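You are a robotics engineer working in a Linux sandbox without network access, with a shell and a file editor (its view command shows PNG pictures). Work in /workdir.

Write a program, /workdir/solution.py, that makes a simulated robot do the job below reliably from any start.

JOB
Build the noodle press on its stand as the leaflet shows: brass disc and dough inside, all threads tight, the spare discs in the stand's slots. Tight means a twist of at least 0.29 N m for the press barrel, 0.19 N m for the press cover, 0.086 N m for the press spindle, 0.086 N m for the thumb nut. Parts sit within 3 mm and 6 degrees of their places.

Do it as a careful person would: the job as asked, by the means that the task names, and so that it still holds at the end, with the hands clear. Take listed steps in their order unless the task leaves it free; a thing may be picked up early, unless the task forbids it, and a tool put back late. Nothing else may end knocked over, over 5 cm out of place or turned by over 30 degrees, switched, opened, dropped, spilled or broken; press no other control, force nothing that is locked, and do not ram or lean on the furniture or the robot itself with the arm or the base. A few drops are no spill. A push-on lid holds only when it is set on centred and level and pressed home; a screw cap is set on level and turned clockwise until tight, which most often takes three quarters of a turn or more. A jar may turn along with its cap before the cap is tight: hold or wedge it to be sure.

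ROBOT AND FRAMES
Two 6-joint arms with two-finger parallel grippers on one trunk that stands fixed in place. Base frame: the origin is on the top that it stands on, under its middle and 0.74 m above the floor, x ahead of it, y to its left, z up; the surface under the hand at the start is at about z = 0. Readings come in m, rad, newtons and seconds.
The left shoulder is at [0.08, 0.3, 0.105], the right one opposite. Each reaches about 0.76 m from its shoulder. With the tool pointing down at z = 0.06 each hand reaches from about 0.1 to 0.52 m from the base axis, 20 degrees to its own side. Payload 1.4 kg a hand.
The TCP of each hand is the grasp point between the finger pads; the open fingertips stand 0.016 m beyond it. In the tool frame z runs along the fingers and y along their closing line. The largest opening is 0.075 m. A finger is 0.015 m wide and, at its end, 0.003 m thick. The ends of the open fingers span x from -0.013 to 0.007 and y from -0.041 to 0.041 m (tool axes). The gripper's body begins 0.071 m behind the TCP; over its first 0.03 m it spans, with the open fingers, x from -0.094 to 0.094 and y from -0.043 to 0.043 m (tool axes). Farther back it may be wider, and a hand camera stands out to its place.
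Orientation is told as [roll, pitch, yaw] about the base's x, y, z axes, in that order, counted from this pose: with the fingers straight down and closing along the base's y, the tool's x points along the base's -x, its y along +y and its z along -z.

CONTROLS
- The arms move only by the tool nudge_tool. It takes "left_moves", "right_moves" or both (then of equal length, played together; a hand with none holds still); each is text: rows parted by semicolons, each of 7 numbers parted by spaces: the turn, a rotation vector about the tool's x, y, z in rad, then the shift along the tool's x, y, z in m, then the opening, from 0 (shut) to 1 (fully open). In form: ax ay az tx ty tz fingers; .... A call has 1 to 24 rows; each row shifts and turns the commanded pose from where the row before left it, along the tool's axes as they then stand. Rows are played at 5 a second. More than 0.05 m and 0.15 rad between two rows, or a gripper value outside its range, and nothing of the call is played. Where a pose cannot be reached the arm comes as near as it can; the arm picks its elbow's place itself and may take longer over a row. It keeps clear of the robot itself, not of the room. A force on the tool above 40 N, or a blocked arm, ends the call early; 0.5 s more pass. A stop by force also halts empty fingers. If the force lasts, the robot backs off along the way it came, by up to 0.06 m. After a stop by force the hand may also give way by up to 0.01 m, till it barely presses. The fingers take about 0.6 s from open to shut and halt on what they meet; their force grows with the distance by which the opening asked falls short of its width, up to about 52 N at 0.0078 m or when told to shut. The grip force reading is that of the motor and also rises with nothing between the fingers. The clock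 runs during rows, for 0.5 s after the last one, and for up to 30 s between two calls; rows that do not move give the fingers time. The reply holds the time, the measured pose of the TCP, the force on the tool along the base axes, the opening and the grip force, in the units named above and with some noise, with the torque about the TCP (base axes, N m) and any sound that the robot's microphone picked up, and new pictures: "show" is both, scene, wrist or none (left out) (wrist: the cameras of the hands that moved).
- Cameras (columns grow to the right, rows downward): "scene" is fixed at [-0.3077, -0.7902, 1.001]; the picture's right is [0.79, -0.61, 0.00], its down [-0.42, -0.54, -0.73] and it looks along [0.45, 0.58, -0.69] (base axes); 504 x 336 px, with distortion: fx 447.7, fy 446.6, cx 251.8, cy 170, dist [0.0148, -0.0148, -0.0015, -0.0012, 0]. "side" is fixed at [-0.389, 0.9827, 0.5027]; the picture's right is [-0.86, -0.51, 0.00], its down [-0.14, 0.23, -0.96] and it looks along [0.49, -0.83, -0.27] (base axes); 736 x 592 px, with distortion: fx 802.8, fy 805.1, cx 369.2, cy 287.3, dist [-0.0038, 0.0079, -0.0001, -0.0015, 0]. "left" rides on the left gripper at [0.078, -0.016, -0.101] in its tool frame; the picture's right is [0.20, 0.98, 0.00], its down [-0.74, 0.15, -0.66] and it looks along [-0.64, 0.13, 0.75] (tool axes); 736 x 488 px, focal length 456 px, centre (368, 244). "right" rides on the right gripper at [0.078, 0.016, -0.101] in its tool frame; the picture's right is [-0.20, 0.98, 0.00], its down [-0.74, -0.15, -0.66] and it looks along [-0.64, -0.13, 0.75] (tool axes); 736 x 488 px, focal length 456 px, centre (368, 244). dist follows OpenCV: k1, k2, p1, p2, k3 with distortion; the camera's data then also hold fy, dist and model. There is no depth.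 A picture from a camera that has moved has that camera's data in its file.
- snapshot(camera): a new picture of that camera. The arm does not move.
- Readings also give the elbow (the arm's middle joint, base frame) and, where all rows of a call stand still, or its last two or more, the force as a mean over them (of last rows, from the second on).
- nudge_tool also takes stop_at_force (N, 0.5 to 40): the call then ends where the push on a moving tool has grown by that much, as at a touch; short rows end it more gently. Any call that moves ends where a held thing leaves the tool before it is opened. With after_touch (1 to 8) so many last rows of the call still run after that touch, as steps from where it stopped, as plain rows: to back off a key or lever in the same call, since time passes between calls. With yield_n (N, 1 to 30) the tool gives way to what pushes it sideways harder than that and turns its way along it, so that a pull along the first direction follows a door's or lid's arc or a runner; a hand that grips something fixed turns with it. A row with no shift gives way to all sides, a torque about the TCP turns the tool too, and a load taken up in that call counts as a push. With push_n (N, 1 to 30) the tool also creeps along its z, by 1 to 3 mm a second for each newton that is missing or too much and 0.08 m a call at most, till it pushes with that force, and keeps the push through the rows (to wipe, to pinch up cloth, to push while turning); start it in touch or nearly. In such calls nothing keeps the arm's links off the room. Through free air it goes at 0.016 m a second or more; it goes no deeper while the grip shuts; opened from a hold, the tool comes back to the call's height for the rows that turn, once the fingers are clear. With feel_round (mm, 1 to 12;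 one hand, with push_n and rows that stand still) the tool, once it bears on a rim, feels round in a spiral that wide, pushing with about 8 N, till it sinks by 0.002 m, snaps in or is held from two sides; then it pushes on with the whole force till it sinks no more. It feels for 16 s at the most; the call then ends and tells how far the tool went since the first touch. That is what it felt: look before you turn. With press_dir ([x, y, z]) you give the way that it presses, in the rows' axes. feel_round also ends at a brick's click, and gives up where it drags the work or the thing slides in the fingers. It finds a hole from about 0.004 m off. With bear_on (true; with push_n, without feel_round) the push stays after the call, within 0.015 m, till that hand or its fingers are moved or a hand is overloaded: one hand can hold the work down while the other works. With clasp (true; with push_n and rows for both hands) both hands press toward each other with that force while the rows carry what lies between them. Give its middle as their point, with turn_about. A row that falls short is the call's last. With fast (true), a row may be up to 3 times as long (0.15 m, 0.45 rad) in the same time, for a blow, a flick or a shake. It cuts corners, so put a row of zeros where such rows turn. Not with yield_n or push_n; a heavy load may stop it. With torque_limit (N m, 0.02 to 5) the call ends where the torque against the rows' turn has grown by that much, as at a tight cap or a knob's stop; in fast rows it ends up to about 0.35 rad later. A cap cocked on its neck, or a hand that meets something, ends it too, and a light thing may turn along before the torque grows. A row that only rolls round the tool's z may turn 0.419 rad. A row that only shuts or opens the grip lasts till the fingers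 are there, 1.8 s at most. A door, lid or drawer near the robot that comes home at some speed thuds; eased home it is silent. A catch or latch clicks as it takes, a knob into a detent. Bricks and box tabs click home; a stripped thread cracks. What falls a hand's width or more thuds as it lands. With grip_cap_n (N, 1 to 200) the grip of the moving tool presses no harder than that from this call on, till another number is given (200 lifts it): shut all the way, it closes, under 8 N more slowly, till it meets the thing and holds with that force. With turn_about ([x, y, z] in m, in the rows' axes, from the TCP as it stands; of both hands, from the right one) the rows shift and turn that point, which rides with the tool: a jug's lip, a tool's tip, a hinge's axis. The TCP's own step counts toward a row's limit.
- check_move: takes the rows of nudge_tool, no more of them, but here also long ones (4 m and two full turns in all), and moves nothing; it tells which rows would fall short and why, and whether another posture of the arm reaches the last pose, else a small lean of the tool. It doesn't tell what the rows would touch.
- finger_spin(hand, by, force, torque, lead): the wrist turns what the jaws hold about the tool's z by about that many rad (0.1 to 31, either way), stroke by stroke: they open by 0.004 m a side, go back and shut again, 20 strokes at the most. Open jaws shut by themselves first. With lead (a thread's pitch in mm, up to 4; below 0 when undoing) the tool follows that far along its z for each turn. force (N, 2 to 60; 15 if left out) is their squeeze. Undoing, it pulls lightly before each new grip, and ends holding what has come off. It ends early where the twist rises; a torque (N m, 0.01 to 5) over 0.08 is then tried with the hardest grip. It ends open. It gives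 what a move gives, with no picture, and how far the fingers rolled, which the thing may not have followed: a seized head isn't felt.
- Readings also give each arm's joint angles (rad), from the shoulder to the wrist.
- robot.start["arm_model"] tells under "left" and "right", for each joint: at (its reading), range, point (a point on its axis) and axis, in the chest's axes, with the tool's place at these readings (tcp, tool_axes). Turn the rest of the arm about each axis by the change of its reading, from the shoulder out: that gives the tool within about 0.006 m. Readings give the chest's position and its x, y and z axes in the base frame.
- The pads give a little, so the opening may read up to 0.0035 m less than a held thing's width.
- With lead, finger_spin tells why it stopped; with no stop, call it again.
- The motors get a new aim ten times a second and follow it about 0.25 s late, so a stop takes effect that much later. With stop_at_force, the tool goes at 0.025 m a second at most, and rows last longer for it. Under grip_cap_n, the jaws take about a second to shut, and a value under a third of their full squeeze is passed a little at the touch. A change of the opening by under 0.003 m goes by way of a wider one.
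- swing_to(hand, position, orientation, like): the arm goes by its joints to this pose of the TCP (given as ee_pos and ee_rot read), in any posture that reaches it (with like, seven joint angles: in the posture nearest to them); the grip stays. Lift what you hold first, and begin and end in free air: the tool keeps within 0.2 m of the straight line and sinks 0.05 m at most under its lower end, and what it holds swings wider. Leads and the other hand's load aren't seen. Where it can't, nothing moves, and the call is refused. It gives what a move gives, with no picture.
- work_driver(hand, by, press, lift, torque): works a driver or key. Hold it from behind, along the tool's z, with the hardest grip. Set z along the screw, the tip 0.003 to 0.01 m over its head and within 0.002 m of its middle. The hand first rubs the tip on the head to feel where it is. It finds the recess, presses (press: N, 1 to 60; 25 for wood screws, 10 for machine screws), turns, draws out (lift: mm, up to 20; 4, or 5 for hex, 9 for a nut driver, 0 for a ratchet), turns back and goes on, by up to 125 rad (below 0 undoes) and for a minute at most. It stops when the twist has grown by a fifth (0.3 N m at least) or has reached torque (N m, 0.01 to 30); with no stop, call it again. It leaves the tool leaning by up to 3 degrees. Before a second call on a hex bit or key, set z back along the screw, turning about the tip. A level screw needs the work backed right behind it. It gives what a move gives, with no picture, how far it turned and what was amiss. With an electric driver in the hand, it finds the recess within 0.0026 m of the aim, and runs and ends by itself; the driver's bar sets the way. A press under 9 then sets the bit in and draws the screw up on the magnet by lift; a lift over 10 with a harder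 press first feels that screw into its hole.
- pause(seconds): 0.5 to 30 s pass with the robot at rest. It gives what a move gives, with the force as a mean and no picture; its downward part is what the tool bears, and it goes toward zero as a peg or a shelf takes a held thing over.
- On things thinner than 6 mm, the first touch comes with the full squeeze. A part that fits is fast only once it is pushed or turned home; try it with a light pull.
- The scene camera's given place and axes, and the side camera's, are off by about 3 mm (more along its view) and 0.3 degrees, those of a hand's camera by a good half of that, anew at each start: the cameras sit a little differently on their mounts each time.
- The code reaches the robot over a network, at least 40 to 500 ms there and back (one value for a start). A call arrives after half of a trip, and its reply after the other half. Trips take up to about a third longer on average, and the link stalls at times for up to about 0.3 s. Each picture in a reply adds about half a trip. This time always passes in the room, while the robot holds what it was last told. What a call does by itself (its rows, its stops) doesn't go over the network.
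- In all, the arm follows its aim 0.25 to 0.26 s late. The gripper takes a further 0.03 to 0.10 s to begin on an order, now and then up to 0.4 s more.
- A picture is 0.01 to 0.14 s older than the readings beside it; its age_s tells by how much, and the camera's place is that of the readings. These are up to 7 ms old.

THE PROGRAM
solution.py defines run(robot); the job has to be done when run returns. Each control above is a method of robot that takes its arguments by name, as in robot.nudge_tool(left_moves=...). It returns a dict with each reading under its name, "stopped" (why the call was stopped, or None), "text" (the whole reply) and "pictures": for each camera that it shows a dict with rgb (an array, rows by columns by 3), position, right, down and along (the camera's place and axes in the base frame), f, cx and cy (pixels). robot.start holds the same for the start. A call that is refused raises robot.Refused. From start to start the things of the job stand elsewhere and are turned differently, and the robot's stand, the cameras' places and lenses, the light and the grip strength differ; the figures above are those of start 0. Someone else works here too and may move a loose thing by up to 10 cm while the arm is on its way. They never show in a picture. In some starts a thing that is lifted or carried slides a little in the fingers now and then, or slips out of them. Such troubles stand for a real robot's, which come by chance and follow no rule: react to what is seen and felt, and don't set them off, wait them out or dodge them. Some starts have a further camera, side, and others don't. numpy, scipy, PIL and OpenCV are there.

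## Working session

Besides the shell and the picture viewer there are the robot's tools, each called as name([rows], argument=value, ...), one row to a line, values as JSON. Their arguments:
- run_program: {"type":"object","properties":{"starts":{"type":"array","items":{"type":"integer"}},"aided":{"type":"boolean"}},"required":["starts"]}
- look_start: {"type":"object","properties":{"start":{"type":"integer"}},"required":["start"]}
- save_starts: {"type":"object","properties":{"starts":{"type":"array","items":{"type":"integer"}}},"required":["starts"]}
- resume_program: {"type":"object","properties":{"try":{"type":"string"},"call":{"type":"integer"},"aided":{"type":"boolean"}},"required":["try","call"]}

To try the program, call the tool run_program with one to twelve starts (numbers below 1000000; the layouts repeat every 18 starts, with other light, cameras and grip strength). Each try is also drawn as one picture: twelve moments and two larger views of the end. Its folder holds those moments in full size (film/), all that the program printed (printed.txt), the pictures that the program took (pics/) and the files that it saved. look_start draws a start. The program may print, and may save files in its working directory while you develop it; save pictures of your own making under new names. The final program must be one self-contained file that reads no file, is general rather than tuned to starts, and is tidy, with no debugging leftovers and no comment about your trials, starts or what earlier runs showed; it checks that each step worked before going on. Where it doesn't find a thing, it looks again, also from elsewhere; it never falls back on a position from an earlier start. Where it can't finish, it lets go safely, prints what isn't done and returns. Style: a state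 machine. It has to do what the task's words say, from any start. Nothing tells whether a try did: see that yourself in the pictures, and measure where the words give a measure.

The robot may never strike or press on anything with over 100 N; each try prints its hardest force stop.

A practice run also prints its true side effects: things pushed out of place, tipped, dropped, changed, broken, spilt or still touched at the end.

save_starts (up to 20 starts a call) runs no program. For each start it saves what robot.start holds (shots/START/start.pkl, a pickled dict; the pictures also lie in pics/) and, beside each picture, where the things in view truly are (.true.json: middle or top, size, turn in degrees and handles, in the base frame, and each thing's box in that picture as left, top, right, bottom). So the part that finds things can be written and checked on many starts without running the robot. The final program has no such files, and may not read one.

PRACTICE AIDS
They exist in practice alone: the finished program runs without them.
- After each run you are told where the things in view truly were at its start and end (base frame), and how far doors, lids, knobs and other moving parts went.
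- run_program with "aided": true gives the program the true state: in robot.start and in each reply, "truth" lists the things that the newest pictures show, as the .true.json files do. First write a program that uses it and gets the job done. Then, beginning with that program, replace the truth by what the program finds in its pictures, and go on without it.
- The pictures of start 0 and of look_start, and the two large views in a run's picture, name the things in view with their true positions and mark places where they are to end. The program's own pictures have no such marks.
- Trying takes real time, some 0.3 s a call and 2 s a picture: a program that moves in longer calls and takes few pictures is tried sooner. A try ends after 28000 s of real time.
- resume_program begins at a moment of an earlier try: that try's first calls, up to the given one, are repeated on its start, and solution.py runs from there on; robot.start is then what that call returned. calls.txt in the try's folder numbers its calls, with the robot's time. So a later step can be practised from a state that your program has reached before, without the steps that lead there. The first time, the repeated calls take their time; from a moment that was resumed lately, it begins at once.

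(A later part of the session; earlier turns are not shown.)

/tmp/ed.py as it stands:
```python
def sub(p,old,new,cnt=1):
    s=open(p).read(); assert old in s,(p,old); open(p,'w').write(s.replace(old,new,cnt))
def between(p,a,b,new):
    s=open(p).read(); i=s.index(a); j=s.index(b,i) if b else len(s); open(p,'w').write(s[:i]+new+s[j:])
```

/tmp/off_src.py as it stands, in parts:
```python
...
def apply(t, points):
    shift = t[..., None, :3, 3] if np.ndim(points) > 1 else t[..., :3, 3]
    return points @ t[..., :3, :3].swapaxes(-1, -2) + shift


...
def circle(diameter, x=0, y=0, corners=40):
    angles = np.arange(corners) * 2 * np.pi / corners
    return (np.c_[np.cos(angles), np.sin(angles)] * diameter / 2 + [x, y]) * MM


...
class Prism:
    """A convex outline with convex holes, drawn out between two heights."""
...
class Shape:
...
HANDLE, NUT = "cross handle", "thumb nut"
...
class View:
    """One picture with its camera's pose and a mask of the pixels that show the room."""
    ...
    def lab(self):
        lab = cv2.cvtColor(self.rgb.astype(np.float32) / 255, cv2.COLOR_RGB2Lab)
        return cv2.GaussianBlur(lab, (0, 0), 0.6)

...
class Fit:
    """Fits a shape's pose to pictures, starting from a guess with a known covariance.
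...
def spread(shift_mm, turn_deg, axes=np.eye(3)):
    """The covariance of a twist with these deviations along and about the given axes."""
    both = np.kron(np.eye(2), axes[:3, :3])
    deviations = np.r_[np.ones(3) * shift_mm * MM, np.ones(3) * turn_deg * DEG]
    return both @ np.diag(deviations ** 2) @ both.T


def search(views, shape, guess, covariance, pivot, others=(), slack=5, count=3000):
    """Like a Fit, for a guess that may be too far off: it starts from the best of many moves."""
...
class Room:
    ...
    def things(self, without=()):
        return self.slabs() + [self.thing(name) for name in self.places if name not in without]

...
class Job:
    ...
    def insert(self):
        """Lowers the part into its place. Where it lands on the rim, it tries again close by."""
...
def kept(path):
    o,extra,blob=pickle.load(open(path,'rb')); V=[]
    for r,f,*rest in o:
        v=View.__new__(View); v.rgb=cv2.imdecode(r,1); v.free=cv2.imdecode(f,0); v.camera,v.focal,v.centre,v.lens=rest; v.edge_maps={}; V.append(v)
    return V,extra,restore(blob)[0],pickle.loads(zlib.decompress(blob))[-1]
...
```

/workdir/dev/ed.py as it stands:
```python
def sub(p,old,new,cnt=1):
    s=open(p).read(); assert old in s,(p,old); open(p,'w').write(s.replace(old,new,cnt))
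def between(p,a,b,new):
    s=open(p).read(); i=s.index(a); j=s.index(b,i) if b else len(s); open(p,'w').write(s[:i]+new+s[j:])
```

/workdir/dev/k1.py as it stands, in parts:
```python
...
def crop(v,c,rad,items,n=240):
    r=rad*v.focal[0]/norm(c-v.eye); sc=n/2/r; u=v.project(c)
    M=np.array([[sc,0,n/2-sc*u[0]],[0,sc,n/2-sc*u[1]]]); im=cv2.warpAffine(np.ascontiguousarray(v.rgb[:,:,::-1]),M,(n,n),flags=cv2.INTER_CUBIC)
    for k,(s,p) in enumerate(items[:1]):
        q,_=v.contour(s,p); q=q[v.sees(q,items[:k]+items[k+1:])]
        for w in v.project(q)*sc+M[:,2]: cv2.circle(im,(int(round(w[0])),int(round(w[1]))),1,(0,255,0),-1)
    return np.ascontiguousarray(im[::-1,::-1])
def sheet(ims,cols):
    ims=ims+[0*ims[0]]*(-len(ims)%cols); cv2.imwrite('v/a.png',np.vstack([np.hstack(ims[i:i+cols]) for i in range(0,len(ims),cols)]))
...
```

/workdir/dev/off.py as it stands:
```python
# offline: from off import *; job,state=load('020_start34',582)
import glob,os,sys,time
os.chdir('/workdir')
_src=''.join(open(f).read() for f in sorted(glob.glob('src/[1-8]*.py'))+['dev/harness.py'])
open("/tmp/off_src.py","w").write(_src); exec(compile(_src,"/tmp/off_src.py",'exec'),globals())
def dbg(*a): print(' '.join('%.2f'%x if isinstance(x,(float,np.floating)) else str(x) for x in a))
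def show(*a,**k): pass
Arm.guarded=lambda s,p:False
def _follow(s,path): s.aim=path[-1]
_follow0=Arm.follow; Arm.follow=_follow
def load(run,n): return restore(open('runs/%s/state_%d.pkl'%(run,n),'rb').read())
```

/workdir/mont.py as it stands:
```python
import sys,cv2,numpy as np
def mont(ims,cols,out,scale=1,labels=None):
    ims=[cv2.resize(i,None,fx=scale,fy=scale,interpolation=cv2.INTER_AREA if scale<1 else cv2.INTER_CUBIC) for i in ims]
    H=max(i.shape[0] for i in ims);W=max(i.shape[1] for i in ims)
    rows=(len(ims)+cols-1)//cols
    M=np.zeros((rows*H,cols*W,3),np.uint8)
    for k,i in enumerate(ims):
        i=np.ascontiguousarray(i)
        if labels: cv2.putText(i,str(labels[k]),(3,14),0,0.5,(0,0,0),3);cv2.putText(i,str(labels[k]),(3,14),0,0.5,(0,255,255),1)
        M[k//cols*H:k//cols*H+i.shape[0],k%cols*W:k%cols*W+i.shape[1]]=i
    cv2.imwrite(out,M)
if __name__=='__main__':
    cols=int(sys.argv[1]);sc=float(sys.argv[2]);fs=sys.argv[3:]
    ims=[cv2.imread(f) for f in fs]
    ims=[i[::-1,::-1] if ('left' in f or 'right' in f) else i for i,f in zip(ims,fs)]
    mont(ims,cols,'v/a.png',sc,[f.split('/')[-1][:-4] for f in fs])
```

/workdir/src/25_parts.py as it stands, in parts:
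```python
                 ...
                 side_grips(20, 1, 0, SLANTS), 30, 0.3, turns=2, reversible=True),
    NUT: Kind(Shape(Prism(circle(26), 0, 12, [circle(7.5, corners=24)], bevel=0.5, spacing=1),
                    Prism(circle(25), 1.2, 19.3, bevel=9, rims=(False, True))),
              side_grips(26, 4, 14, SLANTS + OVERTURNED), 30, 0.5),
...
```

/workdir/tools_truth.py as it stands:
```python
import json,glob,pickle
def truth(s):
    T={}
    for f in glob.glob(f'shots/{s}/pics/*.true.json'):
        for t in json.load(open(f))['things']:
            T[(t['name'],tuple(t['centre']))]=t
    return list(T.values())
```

```bash
cd /workdir; for s in 19 47 31 18 21; do echo "--- $s"; awk '/== aim thumb/{f=1} /== take_stance thumb/{f=0} f' runs/023_start$s/log.txt | grep -v "cal \|aligned\|creep\|way \|== \|stand\|MOVED\|refit" | cut -c1-175 | head -$([ $s = 21 ] && echo 46 || echo 16); done | sed 's/TRUTH//; s/  */ /g' | cut -c1-130
```

```text
--- 19
 935 1484 in hand 0.63 84 [ 0.05 0.15 -0.02 -0.03 0.39 -0.04] width 24.40
 943 1494 in hand 0.60 83 [ 0.19 -0.35 -0.55 0.71 -0.91 -0.32] width 24.40
 943 1494 sight 0.41 138 [ 0.85 2.78 0.39 -1.02 1.25 0.04]
 943 1494 sight 0.39 137 [-1.57 1.91 1.28 0.56 -0.96 -0.04]
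 943 1494 sight 0.61 83 [-0.72 1.1 0.4 -0.11 0.03 -0.06]
 943 1494 sighted [-1.81 1.38 1. -0.24 0.13 -0.02] +- [0.39 0.3 0.23 0.47 0.46 0.67]
 948 1503 umb nut [381 74 225 246] yaw -154 tilt 3 spindle [381 75 122 225] yaw -97 tilt 0
 953 1509 lowered -6.49 [ 1.27 1.33 0.75 -0.74 -0.96 0.1 ]
 953 1509 umb nut [381 75 220 239] yaw -155 tilt 0 spindle [381 75 122 225] yaw -97 tilt 0
 954 1513 first turn 70.00 [ 0.02 -0.34 0.64] 0.08
 954 1513 umb nut [381 75 220 239] yaw 134 tilt 0
--- 47
 841 1135 in hand 0.59 90 [-0.97 0.49 2.31 0.06 3.44 -0.18] width 24.80
 849 1146 in hand 0.60 91 [ 0.3 -0.17 -0.43 0.03 0.01 -0.22] width 24.80
 849 1146 sight 0.31 139 [ 1.99 -2.75 0.54 -0.08 0.35 -0.05]
 849 1146 sight 0.36 137 [ 0.79 1.95 0.18 0.81 -0.7 -0.05]
 849 1146 sight 0.60 91 [-2.44 -1.82 1.26 -0.04 -0.09 0.05]
 849 1146 sighted [-2.11 -2.41 1.26 0.16 -0.06 -0.17] +- [0.48 0.3 0.22 0.47 0.47 0.67]
 854 1153 umb nut [381 -24 224 245] yaw 99 tilt 4 spindle [380 -25 122 225] yaw -71 tilt 0
 859 1156 lowered -6.49 [-0.35 -0.91 1.4 -0.5 -0.59 -0.3 ]
 859 1156 umb nut [380 -24 220 239] yaw 100 tilt 0 spindle [380 -25 122 225] yaw -70 tilt 0
 860 1160 first turn 90.00 [ 0.14 -1.29 0.66] 0.03
 860 1160 umb nut [380 -25 220 239] yaw 12 tilt 0
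--- 31
1159 1825 in hand 0.59 85 [-0.06 -0.05 0.88 -0.84 1.8 0.87] width 23.80
1167 1835 in hand 0.59 85 [-0.1 -0.09 0.15 -0.14 -0.07 0.33] width 23.80
1167 1835 sight 0.42 137 [-1.26 -0.38 2.38 0.6 -2.15 -0.05]
1167 1835 sight 0.42 139 [-0.78 -1.95 1.58 1.02 -1.31 -0.07]
1167 1835 sight 0.59 85 [-0.88 -1.3 1.26 0.05 0.03 -0.07]
1167 1835 sighted [-0.96 -1.69 1.72 0.6 -0.91 -0.09] +- [0.29 0.3 0.22 0.47 0.48 0.67]
1172 1845 umb nut [382 -76 224 245] yaw 85 tilt 3 spindle [382 -76 122 225] yaw -48 tilt 0
1177 1850 lowered -6.49 [ 0.23 0.76 0.81 0.8 -0.98 -0.12]
1177 1850 umb nut [382 -75 220 239] yaw 83 tilt 0 spindle [382 -75 122 225] yaw -48 tilt 0
1178 1854 first turn 70.00 [ 4.4 -1.94 0.44] 0.07
1178 1854 umb nut [385 -75 220 240] yaw 13 tilt 1
--- 18
 885 1164 in hand 0.68 82 [ 0.62 0.19 -1.21 -0.18 -0.53 0.23] width 23.80
 893 1173 in hand 0.60 81 [ 0.03 0.13 -0.05 -0.64 -0.24 0.62] width 23.80
 893 1173 sight 0.37 139 [ 2.67 -2.09 1.26 2.29 -1.03 -0.09]
 893 1173 sight 0.42 138 [ 0.75 -1.21 1.84 1.56 -1.23 -0.08]
 893 1173 sight 0.60 81 [ 1.62 -2.4 1.32 0.1 0.16 -0.04]
 893 1173 sighted [ 2.08 -1.91 1.37 1.2 -0.62 -0.04] +- [0.28 0.33 0.22 0.47 0.47 0.67]
 898 1180 umb nut [329 -75 224 244] yaw -173 tilt 2 spindle [330 -75 122 225] yaw -69 tilt 0
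 903 1184 lowered -6.49 [-0.93 0.9 1.24 0.48 -0.61 0.04]
 903 1184 umb nut [329 -75 220 240] yaw -172 tilt 0 spindle [330 -75 122 225] yaw -69 tilt 0
 904 1188 first turn 90.00 [ 1.68 -0.91 0.86] 0.04
 904 1188 umb nut [331 -75 220 239] yaw 98 tilt 0
--- 21
 838 1444 in hand 0.43 71 [ 0.46 -0.11 -4.96 0.19 -6.82 -0.04] width 24.00
 846 1456 in hand 0.46 80 [-0.02 -3.87 -0.29 1.94 -0.46 -2.47] width 24.00
 846 1456 sight 0.33 140 [-1.48 0.39 -1.31 0.65 0.43 -0.04]
 846 1456 sight 0.25 138 [ 7.97 -1.53 -2.61 0.12 2.46 0.05]
 846 1456 sight 0.45 81 [-4.04 0. 2.08 -0.59 -0.11 -0.04]
 846 1456 sighted [ 5.97 1.36 -2.41 0.3 0.48 -0.31] +- [0.4 0.31 0.25 0.48 0.47 0.67]
 851 1466 umb nut [337 30 220 247] yaw 120 tilt 13 spindle [331 26 122 225] yaw -73 tilt 0
 852 1467 lowered 3.51 [-0.07 -1.08 9.67 -0.96 -0.72 -0.01]
 857 1473 umb nut [338 30 220 247] yaw 120 tilt 14 spindle [331 26 122 225] yaw -73 tilt 0
 858 1474 lowered 3.51 [ 0.51 -0.47 9.25 -0.77 -0.83 0.1 ]
 863 1481 umb nut [338 30 220 247] yaw 120 tilt 14 spindle [331 26 122 225] yaw -73 tilt 0
 864 1482 lowered 3.51 [ 0.28 0.12 9.4 -0.81 -0.83 0.01]
 869 1488 umb nut [338 31 220 247] yaw 118 tilt 15 spindle [331 26 122 225] yaw -73 tilt 0
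 871 1491 lowered 1.01 [ 0.56 -0.66 8.31 -1.25 -1.13 -0.2 ]
 876 1498 umb nut [336 30 220 248] yaw 120 tilt 15 spindle [331 26 122 225] yaw -73 tilt 0
 877 1499 lowered 3.51 [ 0.01 -0.43 9.48 -0.71 -0.82 -0.24]
 882 1505 umb nut [340 29 219 247] yaw 117 tilt 15 spindle [331 26 122 225] yaw -73 tilt 0
 884 1507 lowered 1.01 [ 0.74 -1.02 8.45 -0.75 -1.44 -0.22]
 889 1514 umb nut [337 33 219 248] yaw 120 tilt 16 spindle [331 26 122 225] yaw -73 tilt 0
 890 1516 lowered 3.51 [ 0.45 -0.99 9.01 -0.43 -0.91 -0.04]
 895 1522 umb nut [337 28 219 247] yaw 116 tilt 17 spindle [331 26 122 225] yaw -73 tilt 0
 897 1524 lowered 1.01 [ 1.22 -1.08 8.4 -1.38 -1.23 0.18]
 897 1524 SETBACK the thumb nut doesn't go in
 903 1533 in hand 0.35 113 [ 0.48 -2.38 0.65 0.87 3.45 -1.7 ] width 23.80
 911 1546 in hand 0.37 115 [ 0.07 -0.05 1.01 -0.14 1.56 0.02] width 23.80
 911 1546 sight 0.30 139 [ 0.01 0.94 -1.73 0.76 1.54 -0. ]
 911 1546 sight 0.21 138 [ 8.62 2.76 -1.54 0.01 0.75 0.02]
 911 1546 sight 0.37 115 [-0.78 0.64 0.87 0.2 -0.11 0.01]
 911 1546 sighted [ 5.6 1.69 -1.5 0.38 0.01 -0.51] +- [0.36 0.29 0.22 0.47 0.46 0.67]
 916 1556 umb nut [337 32 221 247] yaw 118 tilt 13 spindle [331 26 122 225] yaw -72 tilt 0
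 918 1558 lowered 1.01 [ 0.4 -0.6 8.06 -0.75 -0.99 -0.06]
 923 1565 umb nut [337 32 221 247] yaw 118 tilt 13 spindle [331 26 122 225] yaw -72 tilt 0
 925 1567 lowered 1.01 [ 0.67 -0.65 8.02 -1.04 -1.05 0.03]
 930 1573 umb nut [337 32 220 247] yaw 119 tilt 13 spindle [331 26 122 225] yaw -72 tilt 0
 932 1576 lowered 1.01 [ 0.3 -0.13 8.05 -1.09 -1. -0. ]
 937 1582 umb nut [338 33 220 247] yaw 117 tilt 13 spindle [331 26 122 225] yaw -72 tilt 0
 939 1585 lowered 1.01 [ 0.9 -0.62 7.96 -0.83 -0.76 -0.05]
 944 1591 umb nut [336 33 221 248] yaw 119 tilt 13 spindle [331 26 122 225] yaw -72 tilt 0
 946 1594 lowered 1.01 [ 1.12 -0.37 8.27 -0.71 -1.1 0.05]
 951 1600 umb nut [339 31 220 247] yaw 116 tilt 13 spindle [331 26 122 225] yaw -72 tilt 0
 953 1602 lowered 1.01 [ 0.15 -0.9 7.79 -0.89 -0.98 0.03]
 958 1609 umb nut [337 34 221 247] yaw 119 tilt 13 spindle [331 26 122 225] yaw -72 tilt 0
 960 1611 lowered 1.01 [ 1.02 -0.58 8.19 -1.33 -1.08 0.2 ]
 965 1618 umb nut [338 30 220 247] yaw 116 tilt 13 spindle [331 26 122 225] yaw -72 tilt 0
 967 1620 lowered 1.01 [ 0.99 -0.86 8.01 -0.61 -1.16 0.04]
 967 1620 SETBACK the thumb nut doesn't go in
```

```bash
cd /workdir; cat dm.py | head -20; python3 dm.py 023_start21 'd08[3-5].*(held|sight)' 4 1
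```

```text
# dm.py run pattern [cols] [scale]: montage of debug crops
import sys,glob,cv2,re
from mont import mont
fs=[f for r in sys.argv[1].split(',') for f in sorted(glob.glob(f'runs/{r}/d*.jpg')) if re.search(sys.argv[2],f.split('/')[-1])]
ims=[]
for f in fs:
    im=cv2.imread(f); ims+=[im[:,k:k+320] for k in range(0,im.shape[1],320)]
print(len(ims)); mont(ims[-36:],int(sys.argv[3]) if len(sys.argv)>3 else 4,'v/a.png',float(sys.argv[4]) if len(sys.argv)>4 else 1)
6
```

View /workdir/v/a.png

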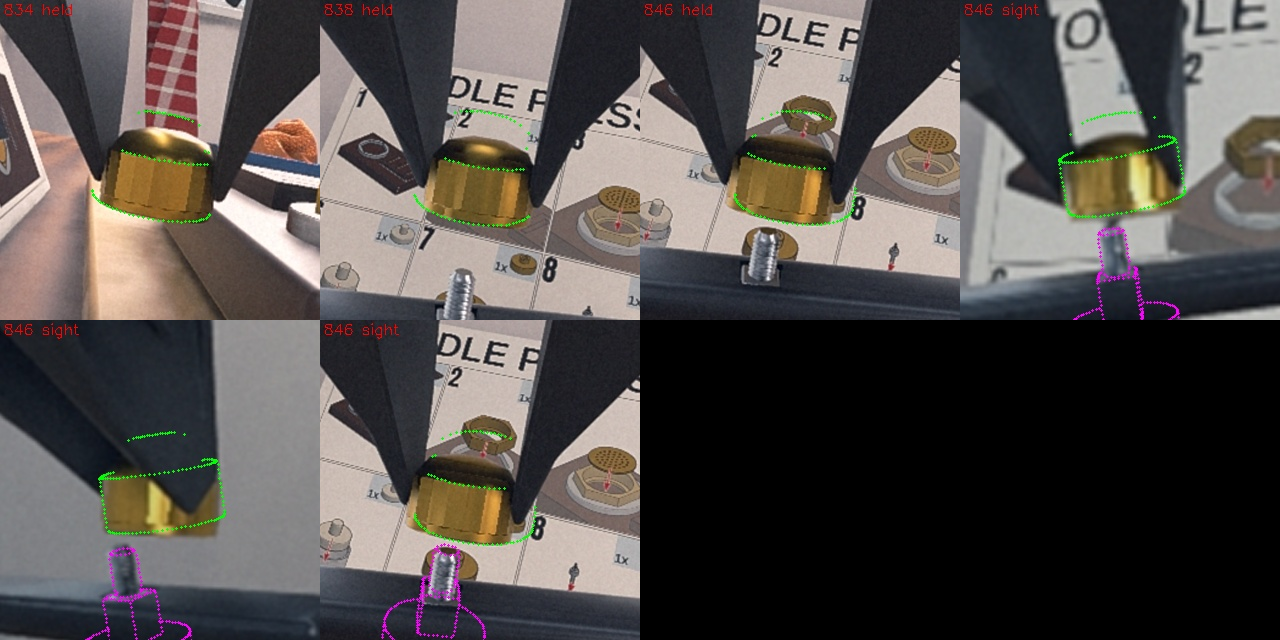

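```bash
cd /workdir; cat src/30_vision.py dev/k1.py; python3 - <<'E'
import sys; sys.path.insert(0,'.')
import tools_truth
for t in tools_truth.truth(1):
    if t['name'] in('thumb nut','cross handle','press spindle','dough roll'): print(t)
E
```

```text
# ---------------------------------------------------------------------------------------------
# Vision: shapes are fitted to the edges in pictures
# ---------------------------------------------------------------------------------------------

def camera_pose(picture):
    axes = np.c_[picture["right"], picture["down"], picture["along"]]
    return pose(picture["position"], Rotation.from_matrix(axes).as_matrix())


class View:
    """One picture with its camera's pose and a mask of the pixels that show the room."""

    def __init__(self, picture):
        self.focal = np.array([picture["f"], picture.get("fy", picture["f"])])
        self.centre = np.array([picture["cx"], picture["cy"]]) - 0.5
        self.lens = np.vstack([np.c_[np.diag(self.focal), self.centre], Z])
        self.rgb = np.ascontiguousarray(picture["rgb"], np.uint8)
        if "dist" in picture:
            self.rgb = cv2.undistort(self.rgb, self.lens, np.array(picture["dist"], float))
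        self.camera = camera_pose(picture)
        self.free = np.zeros(self.rgb.shape[:2], np.uint8)
        self.free[3:-3, 3:-3] = 1
        self.edge_maps = {}

    @property
    @lru_cache(6)
    def lab(self):
        lab = cv2.cvtColor(self.rgb.astype(np.float32) / 255, cv2.COLOR_RGB2Lab)
        return cv2.GaussianBlur(lab, (0, 0), 0.6)

    @property
    def eye(self):
        return self.camera[:3, 3]

    def project(self, points):
        local = (points - self.eye) @ self.camera[:3, :3]
        return local[..., :2] / np.maximum(local[..., 2:], 1e-4) * self.focal + self.centre

    def rays(self, pixels):
        flat = (pixels - self.centre) / self.focal
        return np.concatenate([flat, np.ones_like(flat[..., :1])], -1) @ self.camera[:3, :3].T

    def index(self, pixels):
        rows, columns = self.free.shape
        return (np.clip(pixels[..., 1] + 0.5, 0, rows - 1).astype(int),
                np.clip(pixels[..., 0] + 0.5, 0, columns - 1).astype(int))

    def outline(self, points):
        """A mask of the pixels that a convex body with these corners covers."""
        mask = np.zeros_like(self.free)
        if ((points - self.eye) @ self.camera[:3, 2]).min() > 0.01:
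            hull = cv2.convexHull(np.round(self.project(points)).astype(np.int32))
            cv2.fillConvexPoly(mask, hull, 1)
        return mask

    def without(self, things):
        """The same view with the pixels of these things masked."""
        view = copy(self)
        view.free = self.free.copy()
        for shape, place in things:
            for prism in shape.prisms:
                view.free[self.outline(apply(place, prism.corners)) > 0] = 0
        view.free = cv2.erode(view.free, np.ones((7, 7), np.uint8))
        return view

    def sees(self, points, others=()):
        seen = self.free[self.index(self.project(points))] > 0
        seen[seen] = ~hidden(points[seen], self.eye, others)
        return seen

    def contour(self, shape, place):
        """The shape's edge points that face the camera, with their normals in the picture."""
        points, tangents = shape.contour(apply(inv(place), self.eye))
        points, tangents = apply(place, points), tangents @ place[:3, :3].T
        along = unit(self.project(points + 1e-4 * tangents) - self.project(points))
        return points, np.c_[-along[:, 1], along[:, 0]]

    def edges_near(self, pixels, normals, reach):
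        """Offsets along each normal at which the picture has an edge, and how clear each is."""
        steps = np.arange(-reach - 4, reach + 5)
        tangents = np.c_[normals[:, 1], -normals[:, 0]]
        profile = 0
        for side in (-2, -1, 0, 1, 2):
            grid = (pixels + side * tangents)[:, None] + steps[:, None] * normals[:, None]
            profile += cv2.remap(self.lab, grid.astype(np.float32), None, cv2.INTER_LINEAR,
                                 borderMode=cv2.BORDER_REPLICATE) / 5
        slope = norm(profile[:, 2:] - profile[:, :-2], axis=2) / 2
        before, middle, after = slope[:, 2:-4], slope[:, 3:-3], slope[:, 4:-2]
        rise = np.maximum(middle - np.minimum(slope[:, :-6], slope[:, 6:]), 0)
        peak = (middle >= before) & (middle > after)
        fine = (after - before) / np.maximum(2 * (2 * middle - before - after), 1e-6)
        offsets = steps[4:-4] + np.clip(fine, -0.5, 0.5)
        free = self.free[self.index(pixels[:, None] + offsets[..., None] * normals[:, None])]
        return offsets, peak * free * clearness(rise)

    def edge_map(self, slack):
        """For eight directions and every other pixel: how much more of an edge lies near it than
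        all around, in percent."""
        if slack not in self.edge_maps:
            dx, dy = (cv2.Sobel(self.lab, -1, *order, scale=1 / 8) for order in ((1, 0), (0, 1)))
            xx, xy, yy = (cv2.GaussianBlur(cv2.transform(a * b, np.ones((1, 3))), (0, 0), 0.7)
                          for a, b in ((dx, dx), (dx, dy), (dy, dy)))
            strength = np.sqrt(np.hypot(xx - yy, 2 * xy))
            clear = clearness(np.maximum(strength - 0.8 * cv2.blur(strength, (9, 9)), 0) * 1.5)
            angle = np.arctan2(2 * xy, xx - yy)
            disc = cv2.getStructuringElement(cv2.MORPH_ELLIPSE, (2 * slack + 1,) * 2)
            maps = []
            for k in range(8):
                match = np.clip(2 * np.cos(angle - np.float32(k * np.pi / 4)) - 0.8, 0, 1)
                grown = cv2.dilate((100 * clear * match).astype(np.uint8), disc)
                clutter = cv2.blur(grown, (61, 61))
                maps.append(cv2.GaussianBlur(grown, (0, 0), 0.5 * slack).astype(np.int16) - clutter)
            self.edge_maps[slack] = np.array(maps)[:, ::2, ::2].astype(np.int8)
        return self.edge_maps[slack]


def clearness(rise):
    return rise ** 2 / (rise ** 2 + 1.5 * rise + 1.5)


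def direction_bin(normals):
    return np.round(np.arctan2(normals[:, 1], normals[:, 0]) * 8 / np.pi).astype(int) % 8


def rate_moves(views, shape, place, moves, slack, most=200):
    """For each small move of a shape: the share of its edges that the pictures bear out."""
    hits, counts = np.zeros(len(moves)), np.zeros(len(moves))
    for view in views:
        points, normals = view.contour(shape, place)
        stride = len(points) // most + 1
        points = np.c_[points, np.ones(len(points))][::stride].astype(np.float32)
        matrices = (view.lens @ inv(view.camera)[:3] @ moves).astype(np.float32)
        across, down, depth = matrices.transpose(1, 0, 2) @ points.T
        depth = np.maximum(depth, 1e-4)
        free = view.free[::2, ::2]
        height, width = free.shape
        pixels = (np.clip(down / depth / 2 + 0.5, 0, height - 1).astype(np.int32) * width
                  + np.clip(across / depth / 2 + 0.5, 0, width - 1).astype(np.int32))
        found = view.edge_map(slack).take(pixels + direction_bin(normals[::stride]) * free.size)
        free = free.take(pixels).astype(np.int8)
        hits += (found * free).mean(1) / 100
        counts += free.mean(1)
    return hits / (counts + 0.5)


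class Fit:
    """Fits a shape's pose to pictures, starting from a guess with a known covariance.

    place is the result, information what the pictures tell of it (for twists about the pivot),
    score the share of its edges that were found, and count how many were looked for.
    """

    def __init__(self, views, shape, guess, covariance, reaches=(6, 3), others=(), pivot=None,
                 start=None):
        self.pivot = guess[:3, 3] if pivot is None else pivot
        self.place = guess if start is None else start
        self.information, self.score, self.count = np.zeros((6, 6)), 0.0, 0
        prior = inv(covariance)
        for reach in reaches:
            found = [self.sample(view, shape, reach, others) for view in views]
            found = [sample for sample in found if sample]
            if not found:
                self.score, self.count = 0.0, 0
                return
            slopes, offsets, weights = (np.vstack(column) for column in zip(*found))
            gone, step = twist_between(guess, self.place, self.pivot), np.zeros(6)
            for spread in np.geomspace(reach / 2, max(0.7, reach / 5), 8):
                misses = offsets - (slopes @ step)[:, None]
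                likely = weights * np.exp(-0.5 * (misses / spread) ** 2)
                share = likely / (likely.sum(1, keepdims=True) + 0.25) / (1.5 * spread) ** 2
                self.information = (slopes.T * share.sum(1)) @ slopes
                pull = slopes.T @ (share * offsets).sum(1) - prior @ gone
                step = np.linalg.solve(self.information + prior, pull)
            self.place = twisted(self.place, step, self.pivot)
            self.score, self.count = likely.max(1).mean(), len(slopes)

    @property
    def merit(self):
        return self.score * self.count / (self.count + 20)

    def sample(self, view, shape, reach, others):
        points, normals = view.contour(shape, self.place)
        seen = view.sees(points, others)
        if not seen.any():
            return None
        points, normals = points[seen], normals[seen]
        pixels = view.project(points)
        push = np.stack([((view.project(points + 1e-5 * axis) - pixels) * normals).sum(1) / 1e-5
                         for axis in (X, Y, Z)], 1)
        slopes = np.c_[push, np.cross(points - self.pivot, push)]
        return (slopes, *view.edges_near(pixels, normals, reach))


def spread(shift_mm, turn_deg, axes=np.eye(3)):
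    """The covariance of a twist with these deviations along and about the given axes."""
    both = np.kron(np.eye(2), axes[:3, :3])
    deviations = np.r_[np.ones(3) * shift_mm * MM, np.ones(3) * turn_deg * DEG]
    return both @ np.diag(deviations ** 2) @ both.T


def search(views, shape, guess, covariance, pivot, others=(), slack=5, count=3000):
    """Like a Fit, for a guess that may be too far off: it starts from the best of many moves."""
    twists = np.random.default_rng(0).multivariate_normal(np.zeros(6), covariance, count)
    moves = twisted(np.eye(4), twists, pivot)
    best = np.argsort(-rate_moves(views, shape, guess, moves, slack))[:4]
    fits = [Fit(views, shape, guess, 3 * covariance, (2 * slack + 2, slack + 2, 4, 2), others,
                pivot, start) for start in (guess, *(moves[best] @ guess))]
    return max(fits, key=lambda fit: fit.merit)


from off import *
def crop(v,c,rad,items,n=240):
    r=rad*v.focal[0]/norm(c-v.eye); sc=n/2/r; u=v.project(c)
    M=np.array([[sc,0,n/2-sc*u[0]],[0,sc,n/2-sc*u[1]]]); im=cv2.warpAffine(np.ascontiguousarray(v.rgb[:,:,::-1]),M,(n,n),flags=cv2.INTER_CUBIC)
    for k,(s,p) in enumerate(items[:1]):
        q,_=v.contour(s,p); q=q[v.sees(q,items[:k]+items[k+1:])]
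        for w in v.project(q)*sc+M[:,2]: cv2.circle(im,(int(round(w[0])),int(round(w[1]))),1,(0,255,0),-1)
    return np.ascontiguousarray(im[::-1,::-1])
def sheet(ims,cols):
    ims=ims+[0*ims[0]]*(-len(ims)%cols); cv2.imwrite('v/a.png',np.vstack([np.hstack(ims[i:i+cols]) for i in range(0,len(ims),cols)]))
if __name__=='__main__':
  ims=[]
  for f in sorted(glob.glob('runs/%s/k_%s_*.pkl'%(sys.argv[1],sys.argv[2]))):
    V,seat,job,T=kept(f)
    if sys.argv[3] in job.step.name:
        ims+=[crop(v,apply(seat,job.step.kind.middle),0.045,[(job.step.kind.shape,seat)]+job.room.things([job.step.name]),200) for v in V]
  sheet(ims[:24],6)
{'name': 'dough roll', 'centre': [0.422, 0.393, 0.028], 'size': [0.038, 0.038, 0.056], 'yaw': -56.0, 'tilt': 0, 'foot_top_z': [0.0, 0.056], 'box': [499, 119, 602, 236]}
{'name': 'cross handle', 'centre': [0.295, -0.205, 0.025], 'size': [0.11, 0.02, 0.01], 'yaw': 0.0, 'tilt': 0, 'foot_top_z': [0.02, 0.03]}
{'name': 'press spindle', 'centre': [0.425, -0.205, 0.064], 'size': [0.024, 0.024, 0.103], 'yaw': -90.0, 'tilt': 0, 'foot_top_z': [0.012, 0.115]}
{'name': 'thumb nut', 'centre': [0.273, -0.043, 0.022], 'size': [0.026, 0.026, 0.019], 'yaw': 153.0, 'tilt': 0, 'foot_top_z': [0.012, 0.031]}
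```

```bash
cd /workdir/dev; export OMP_NUM_THREADS=1 OPENBLAS_NUM_THREADS=1; cat > k2.py <<'E'
from k1 import *
ims=[]
for f in sorted(glob.glob('runs/023_*/k_aim_*.pkl')):
    V,held,job,T=kept(f)
    if job.step.name==NUT and len(ims)<6: ims.append(crop(V[-1],apply(held,job.step.kind.middle),0.026,[],400)); print(f)
for f in sorted(glob.glob('runs/023_*/k_check_*.pkl')):
    V,seat,job,T=kept(f)
    if job.step.name==HANDLE and len(ims)<9: ims.append(crop(V[0],apply(seat,job.step.kind.middle),0.03,[],400))
sheet(ims,3)
E
python3 k2.py
```

```text
runs/023_start18/k_aim_893.pkl
runs/023_start19/k_aim_943.pkl
runs/023_start21/k_aim_1059.pkl
runs/023_start21/k_aim_846.pkl
runs/023_start21/k_aim_911.pkl
runs/023_start21/k_aim_981.pkl
```

View /workdir/v/a.png

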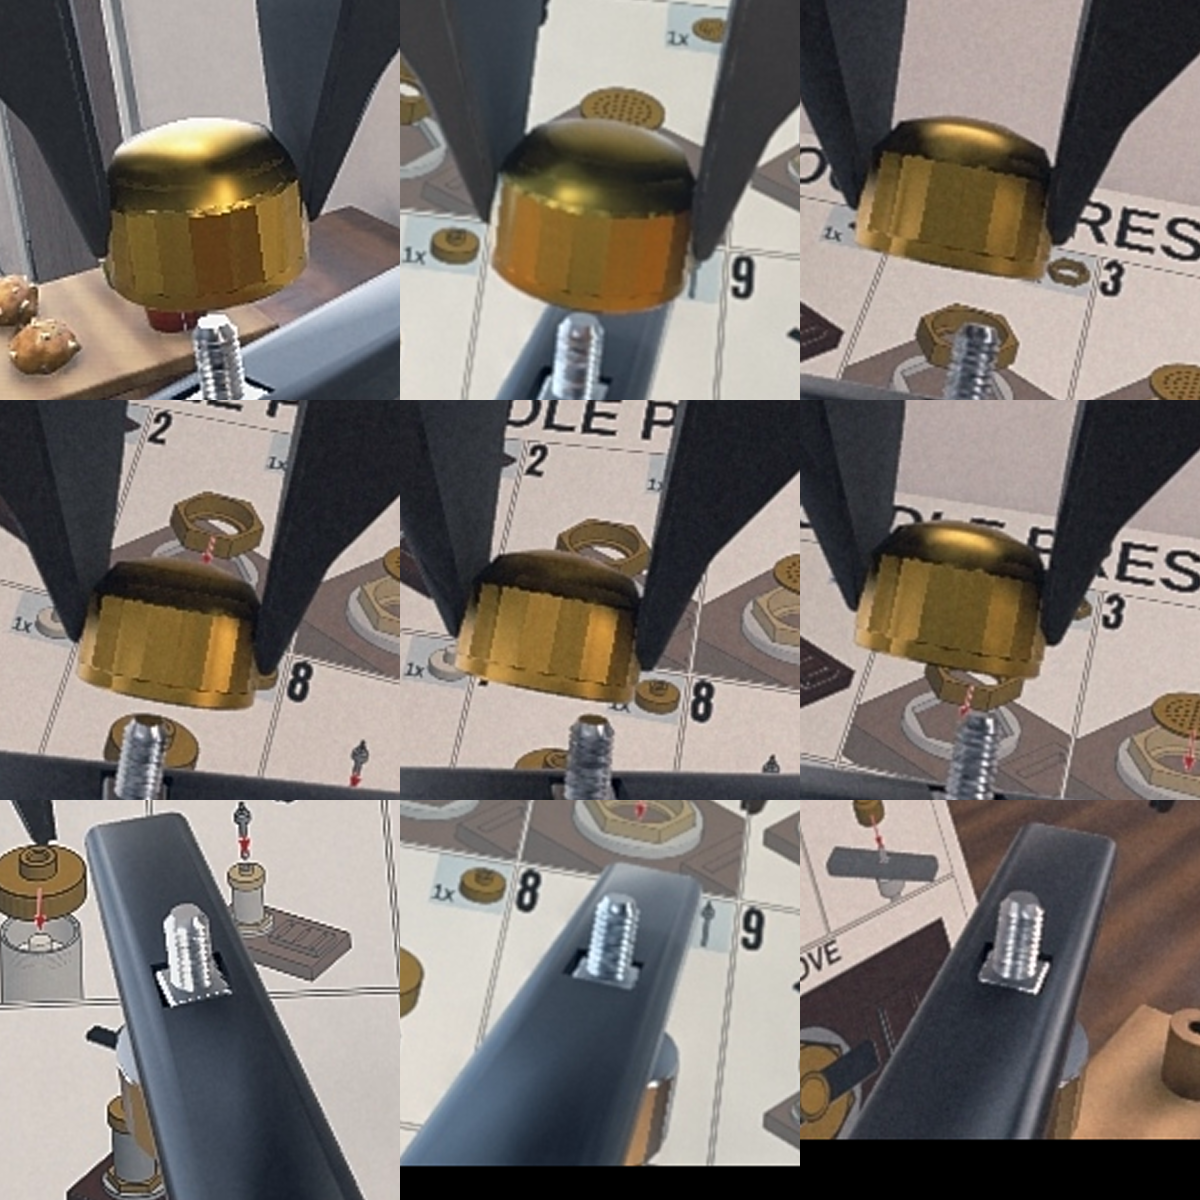

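```bash
cd /workdir/dev; export OMP_NUM_THREADS=1 OPENBLAS_NUM_THREADS=1; cat > k3.py <<'E'
from k1 import *
D=[]
for f in sorted(glob.glob('runs/023_*/k_aim_*.pkl')):
    V,held,job,T=kept(f)
    if job.step.name==NUT: D.append((V[-1],held,[]))
n=0
for f in sorted(glob.glob('runs/023_*/k_gauge_*.pkl')):
    V,base,job,T=kept(f)
    if job.step.name==NUT:
        n+=1
        if n%3==0: D.append((V[0],job.room.places[NUT],job.room.things([NUT])))
for v,_,_ in D: v.__dict__['L']=View.lab.fget(v)
View.lab=property(lambda s:s.L)
def model(p):
    h,top,b,d=p
    return Shape(Prism(circle(26),0,h,[circle(7.5,corners=24)],bevel=0.5,spacing=1),Prism(circle(d),top-2*b-0.1,top,bevel=b,rims=(False,True)))
p=np.array([11.2,17.6,7,25.])
P=[search([v],model(p),g,spread(2,3),apply(g,0.01*Z),o).place for v,g,o in D]
def sc(p):
    m=model(p); return np.array([Fit([v],m,pl,spread(2,3),(5,3,2),o,apply(g,0.01*Z)).score for (v,g,o),pl in zip(D,P)])
best=sc(p).mean(); print(len(D),sc([12,19.3,9,25]).mean(),best)
for step in (0.6,0.3,0.3):
    for i in range(4):
        for s in (1,-1):
            while True:
                q=p.copy(); q[i]+=s*step; x=sc(q).mean()
                if x<=best: break
                p,best=q,x
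    print(p,best)
print(sc(p))
m=model(p); sheet([crop(v,apply(pl,0.01*Z),0.024,[(m,Fit([v],m,pl,spread(2,3),(5,3,2),o,apply(g,0.01*Z)).place)],300) for (v,g,o),pl in zip(D,P)][:12],4)
E
python3 k3.py
```

```text
19 0.48813846525862475 0.45353036050794526
[12.4 18.2  7.6 25. ] 0.5380148994855984
[12.4 18.2  7.9 25. ] 0.5410626783264654
[12.4 18.2  7.9 25. ] 0.5410626783264654
[0.64 0.6  0.58 0.42 0.39 0.46 0.61 0.62 0.45 0.52 0.5  0.58 0.64 0.52 0.51 0.53 0.38 0.64 0.7 ]
```

View /workdir/v/a.png

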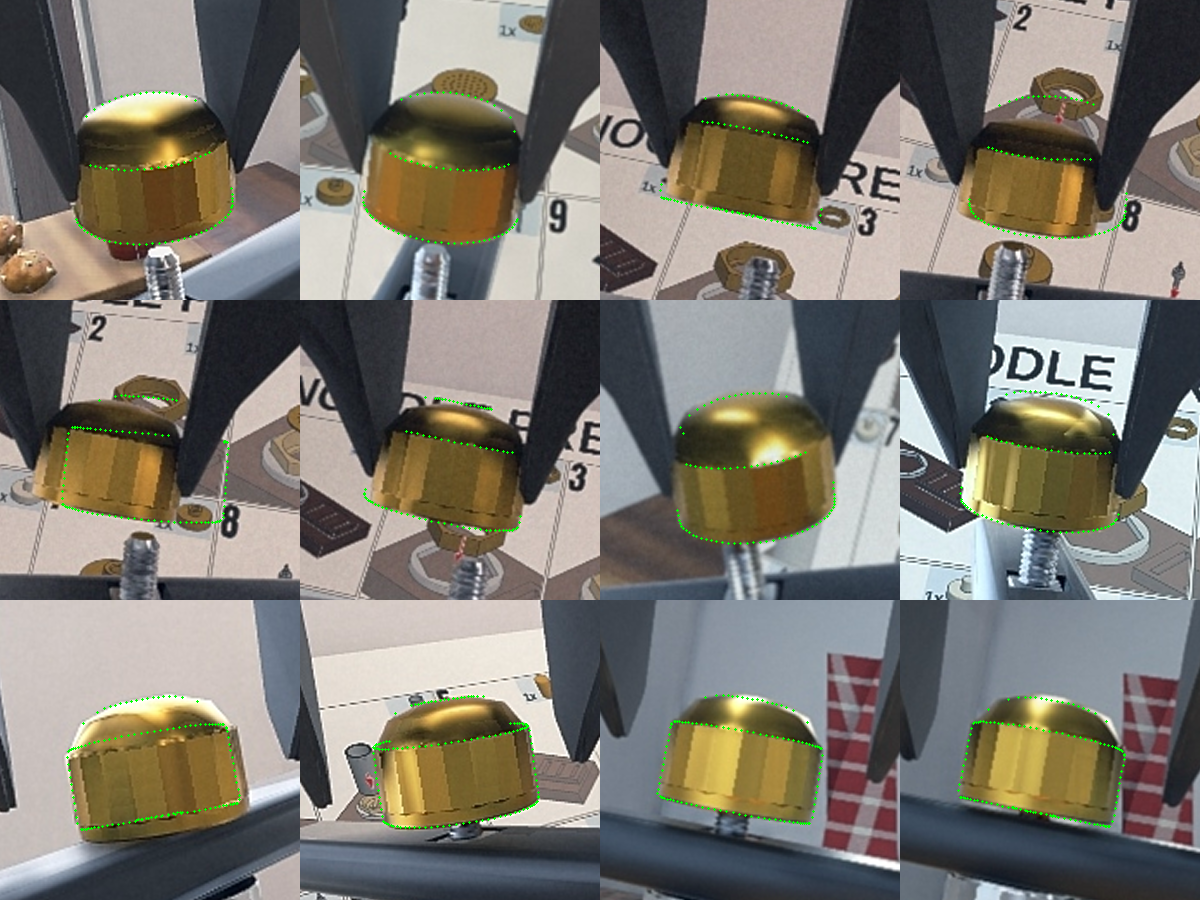

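```bash
cd /workdir/dev; export OMP_NUM_THREADS=1 OPENBLAS_NUM_THREADS=1; cat ../src/60_find.py; python3 - <<'E'
from ed import *
sub('../src/25_parts.py','''Prism(circle(26), 0, 12, [circle(7.5, corners=24)], bevel=0.5, spacing=1),
                    Prism(circle(25), 1.2, 19.3, bevel=9, rims=(False, True))''','''Prism(circle(26), 0, 12.4, [circle(7.5, corners=24)], bevel=0.5, spacing=1),
                    Prism(circle(25), 2.3, 18.3, bevel=7.9, rims=(False, True))''')
E
for s in 19 28 47 31 34 18 35 21; do awk '/== pick/{n=$5" "$6} /in hand/{gsub(/\[|\]/," "); printf "%s %s %.1f %.1f %.1f | %.1f %.1f %.1f\n", n,$5,$7,$8,$9,$10,$11,$12}' ../runs/023_start$s/log.txt; done > /tmp/ih.txt; python3 - <<'E'
import numpy as np,collections
D=collections.defaultdict(list)
for l in open('/tmp/ih.txt'):
    w=l.replace('|','').split(); D[' '.join(w[:2])].append([float(x) for x in w[2:]])
np.set_printoptions(precision=1,suppress=True)
for k,v in D.items(): v=np.array(v); print('%-16s'%k,len(v),'score %.2f min %.2f'%(v[:,0].mean(),v[:,0].min()),'mean',v[:,1:].mean(0),'max',abs(v[:,1:]).max(0))
E
```

```text
# ---------------------------------------------------------------------------------------------
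# Finding the loose parts
# ---------------------------------------------------------------------------------------------

TILE = 0.08
FIXTURES = Shape(*BOARD.prisms[1:])


def grid(half, step):
    marks = np.arange(-half, half + step / 2, step)
    return np.array([[x, y, 0] for x in marks for y in marks])


def tipped(angles, ways):
    """Attitudes that lean by each of these angles toward so many sides."""
    sides = np.arange(ways) * 2 * np.pi / ways
    return [about([np.cos(side), np.sin(side), 0], angle * DEG) for angle in angles for side in sides]


ATTITUDES = {RING: list(about(Z, np.array([0, 20, 40]) * DEG)),
             BARREL: tipped([0], 1) + tipped([90], 20)[:10],
             DOUGH: tipped([0], 1) + tipped([90], 12)[:6],
             PISTON: tipped([0], 1) + tipped([35], 4),
             COVER: tipped([0], 1) + tipped([15], 4),
             SPINDLE: tipped([84], 24),
             HANDLE: list(about(Z, np.arange(0, 180, 10) * DEG)),
             **{name: tipped([0], 1) for name in (NUT, BRASS, *SPARES)}}


def best_views(views, points, count):
    """The views that show the most of these points from near by."""
    worth = np.array([view.sees(points).mean() / norm(view.eye - points.mean(0)) for view in views])
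    return [views[i] for i in np.argsort(-worth)[:count] if worth[i] > 0.5]


def best_spot(views, room, kind, attitude, spots, slack):
    """How well the pictures show a part in this attitude at the best of these spots, and where."""
    places = room.resting(kind, attitude, spots)
    centre = places[len(places) // 2]
    rates = rate_moves(views, kind.shape, centre, places @ inv(centre), slack, 70)
    return rates.max(), places[rates.argmax()]


def best_first(found):
    return [place for _, place in sorted(found, key=lambda pair: -pair[0])]


def settle(views, room, name, spot):
    """How well the pictures show a part near a spot, however it may lie there, and its pose."""
    kind, spots = KINDS[name], spot * [1, 1, 0] + grid(12 * MM, 3 * MM)
    attitudes = tipped([0, 180], 1) + tipped([18, 38], 6) + tipped([90], 12) + tipped([135], 8)
    if name == RING:
        attitudes = [attitude @ turn for attitude in attitudes for turn in ATTITUDES[RING]]
    places = best_first([best_spot(views, room, kind, attitude, spots, 3) for attitude in attitudes])
    fits = [Fit(views, kind.shape, place, spread(4, 6), (8, 5, 4), pivot=apply(place, kind.middle))
            for place in places[:8]]
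    place = max(fits, key=lambda fit: (fit.score - 0.2) * fit.count).place
    return rate_moves(views, kind.shape, place, np.eye(4)[None], 3)[0], place


def sighting(views, room, name, tiles):
    """How well the pictures show a part within these square patches of ground, and its pose."""
    kind, found, spots = KINDS[name], [], []
    for tile in tiles:
        patch = tile + grid(TILE / 2, 5 * MM)
        near = best_views(views, patch[::5] + 0.02 * Z, 5)
        found += [best_spot(near, room, kind, attitude, patch, 4)
                  for attitude in ATTITUDES[name] if near]
    taken, settled = room.things([name]) + [(PLATTER, room.board)], [(0.0, None)]
    for place in best_first(found):
        spot = apply(place, kind.middle)
        if (len(spots) < 3 and all(norm(spot - other) > 0.02 for other in spots)
                and all(shape.distance(apply(inv(at), spot)) > 3 * MM for shape, at in taken)):
            spots.append(spot)
            near = best_views(views, apply(place, kind.corners), 5)
            settled += [settle(near, room, name, spot)] if near else []
    return max(settled, key=lambda pair: pair[0])


def find_board(views):
    """The board's pose from the fixed cameras, and how well they show it."""
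    shape, found = Group(Room(np.eye(4)).things()), []
    moves = pose(grid(0.1, 8 * MM))
    for spot in ([0.33, y, 0] for y in (-0.2, 0, 0.2)):
        for place in pose(spot) @ about(Z, np.arange(-24, 25, 3) * DEG):
            rates = rate_moves(views, shape, place, moves, 3)
            found.append((rates.max(), moves[rates.argmax()] @ place))
    place = best_first(found)[0]
    fits = [Fit([view], shape, place, spread([8, 8, 0.01], [0.01, 0.01, 2]), (8, 5, 3, 2))
            for view in views]
    twist = np.average([twist_between(place, fit.place) for fit in fits], 0,
                       [fit.score * fit.count + 1e-6 for fit in fits])
    return twisted(place, twist, place[:3, 3]), max(rate for rate, _ in found)


def find_leaflet(views, board):
    """The leaflet's pose behind the board, and how well the pictures show it."""
    shifts = [[x * MM, y * MM, 0] for x in range(-30, 31, 3) for y in range(-160, 161, 4)]
    moves, found = board @ pose(shifts) @ inv(board), []
    for turn in about(Z, np.arange(-9, 10, 1.5) * DEG):
        place = board @ pose([0.157, 0, 0]) @ turn @ LEAFLET_LEAN
        rates = rate_moves(views, LEAFLET, place, moves, 4)
        found.append((rates.max(), moves[rates.argmax()] @ place))
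    return best_first(found)[0], max(rate for rate, _ in found)


def holes_in_place(view, centre):
    """How many of the brass disc's 37 holes, on circles 5 mm apart, lie level round a centre."""
    light = view.lab[..., 0]
    around = cv2.morphologyEx(light, cv2.MORPH_CLOSE, np.ones((7, 7), np.uint8))
    dark = (light == cv2.erode(light, np.ones((5, 5), np.uint8))) & (light < 0.85 * around)
    rays = view.rays(np.argwhere(dark)[:, ::-1])
    holes = view.eye - centre + rays * (centre - view.eye)[2] / rays[:, 2:]
    holes = holes[norm(holes, axis=1) < 18 * MM]
    radii = norm(holes - grid(1.6 * MM, 0.2 * MM)[:, None], axis=2)
    dbg("holes", (np.abs(wrap(radii, 5 * MM)) < 0.4 * MM).sum(1).max())
    return (np.abs(wrap(radii, 5 * MM)) < 0.4 * MM).sum(1).max()


six-sided ring   24 score 0.53 min 0.41 mean [ 0.2 -0.1  0.2 -0.1  0.1  0. ] max [1.9 1.2 5.5 1.7 2.  1.2]
brass disc       26 score 0.72 min 0.57 mean [ 0.   0.  -0.1  0.   0.   0. ] max [0.7 1.6 0.9 0.6 0.5 0.2]
press barrel     24 score 0.62 min 0.43 mean [ 0.1 -0.   0.3 -0.   0.1 -0.2] max [2.3 0.7 4.  0.5 1.4 1.2]
dough roll       24 score 0.56 min 0.20 mean [ 0.1 -0.2  0.6  0.3  0.5  0.5] max [5.4 2.4 3.  2.5 4.9 2.2]
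piston real      30 score 0.54 min 0.41 mean [-0.1 -0.1  0.  -0.1  0.4 -0.1] max [1.  2.6 0.7 1.  2.6 0.8]
press cover      21 score 0.47 min 0.41 mean [ 0.3  0.2 -0.2  0.1  0.   0. ] max [2.6 1.  0.9 0.9 1.2 0.9]
press spindle    18 score 0.46 min 0.35 mean [ 0.  -0.1 -0.1 -1.  -0.2 -1.5] max [1.  1.3 1.5 3.4 3.6 6.1]
cross handle     33 score 0.55 min 0.41 mean [ 0.4  0.1 -0.6  0.1  0.1 -0.1] max [3.1 1.5 5.3 2.4 0.9 2.6]
thumb nut        23 score 0.55 min 0.35 mean [ 0.2 -0.4  0.2 -0.   0.8  0.1] max [ 3.1  3.9  6.2  1.9 12.   2.5]
steel disc       12 score 0.65 min 0.57 mean [-0.1  0.  -0.2  0.  -0.1 -0. ] max [1.5 1.3 0.5 0.3 0.9 0.2]
copper disc      12 score 0.65 min 0.58 mean [-0.1 -0.1 -0.   0.  -0.   0. ] max [0.9 0.7 0.8 0.4 0.6 0.7]
black disc       12 score 0.60 min 0.38 mean [-0.1  0.1  0.3 -0.1  0.  -0. ] max [2.2 0.5 1.  0.9 1.3 1.2]
```

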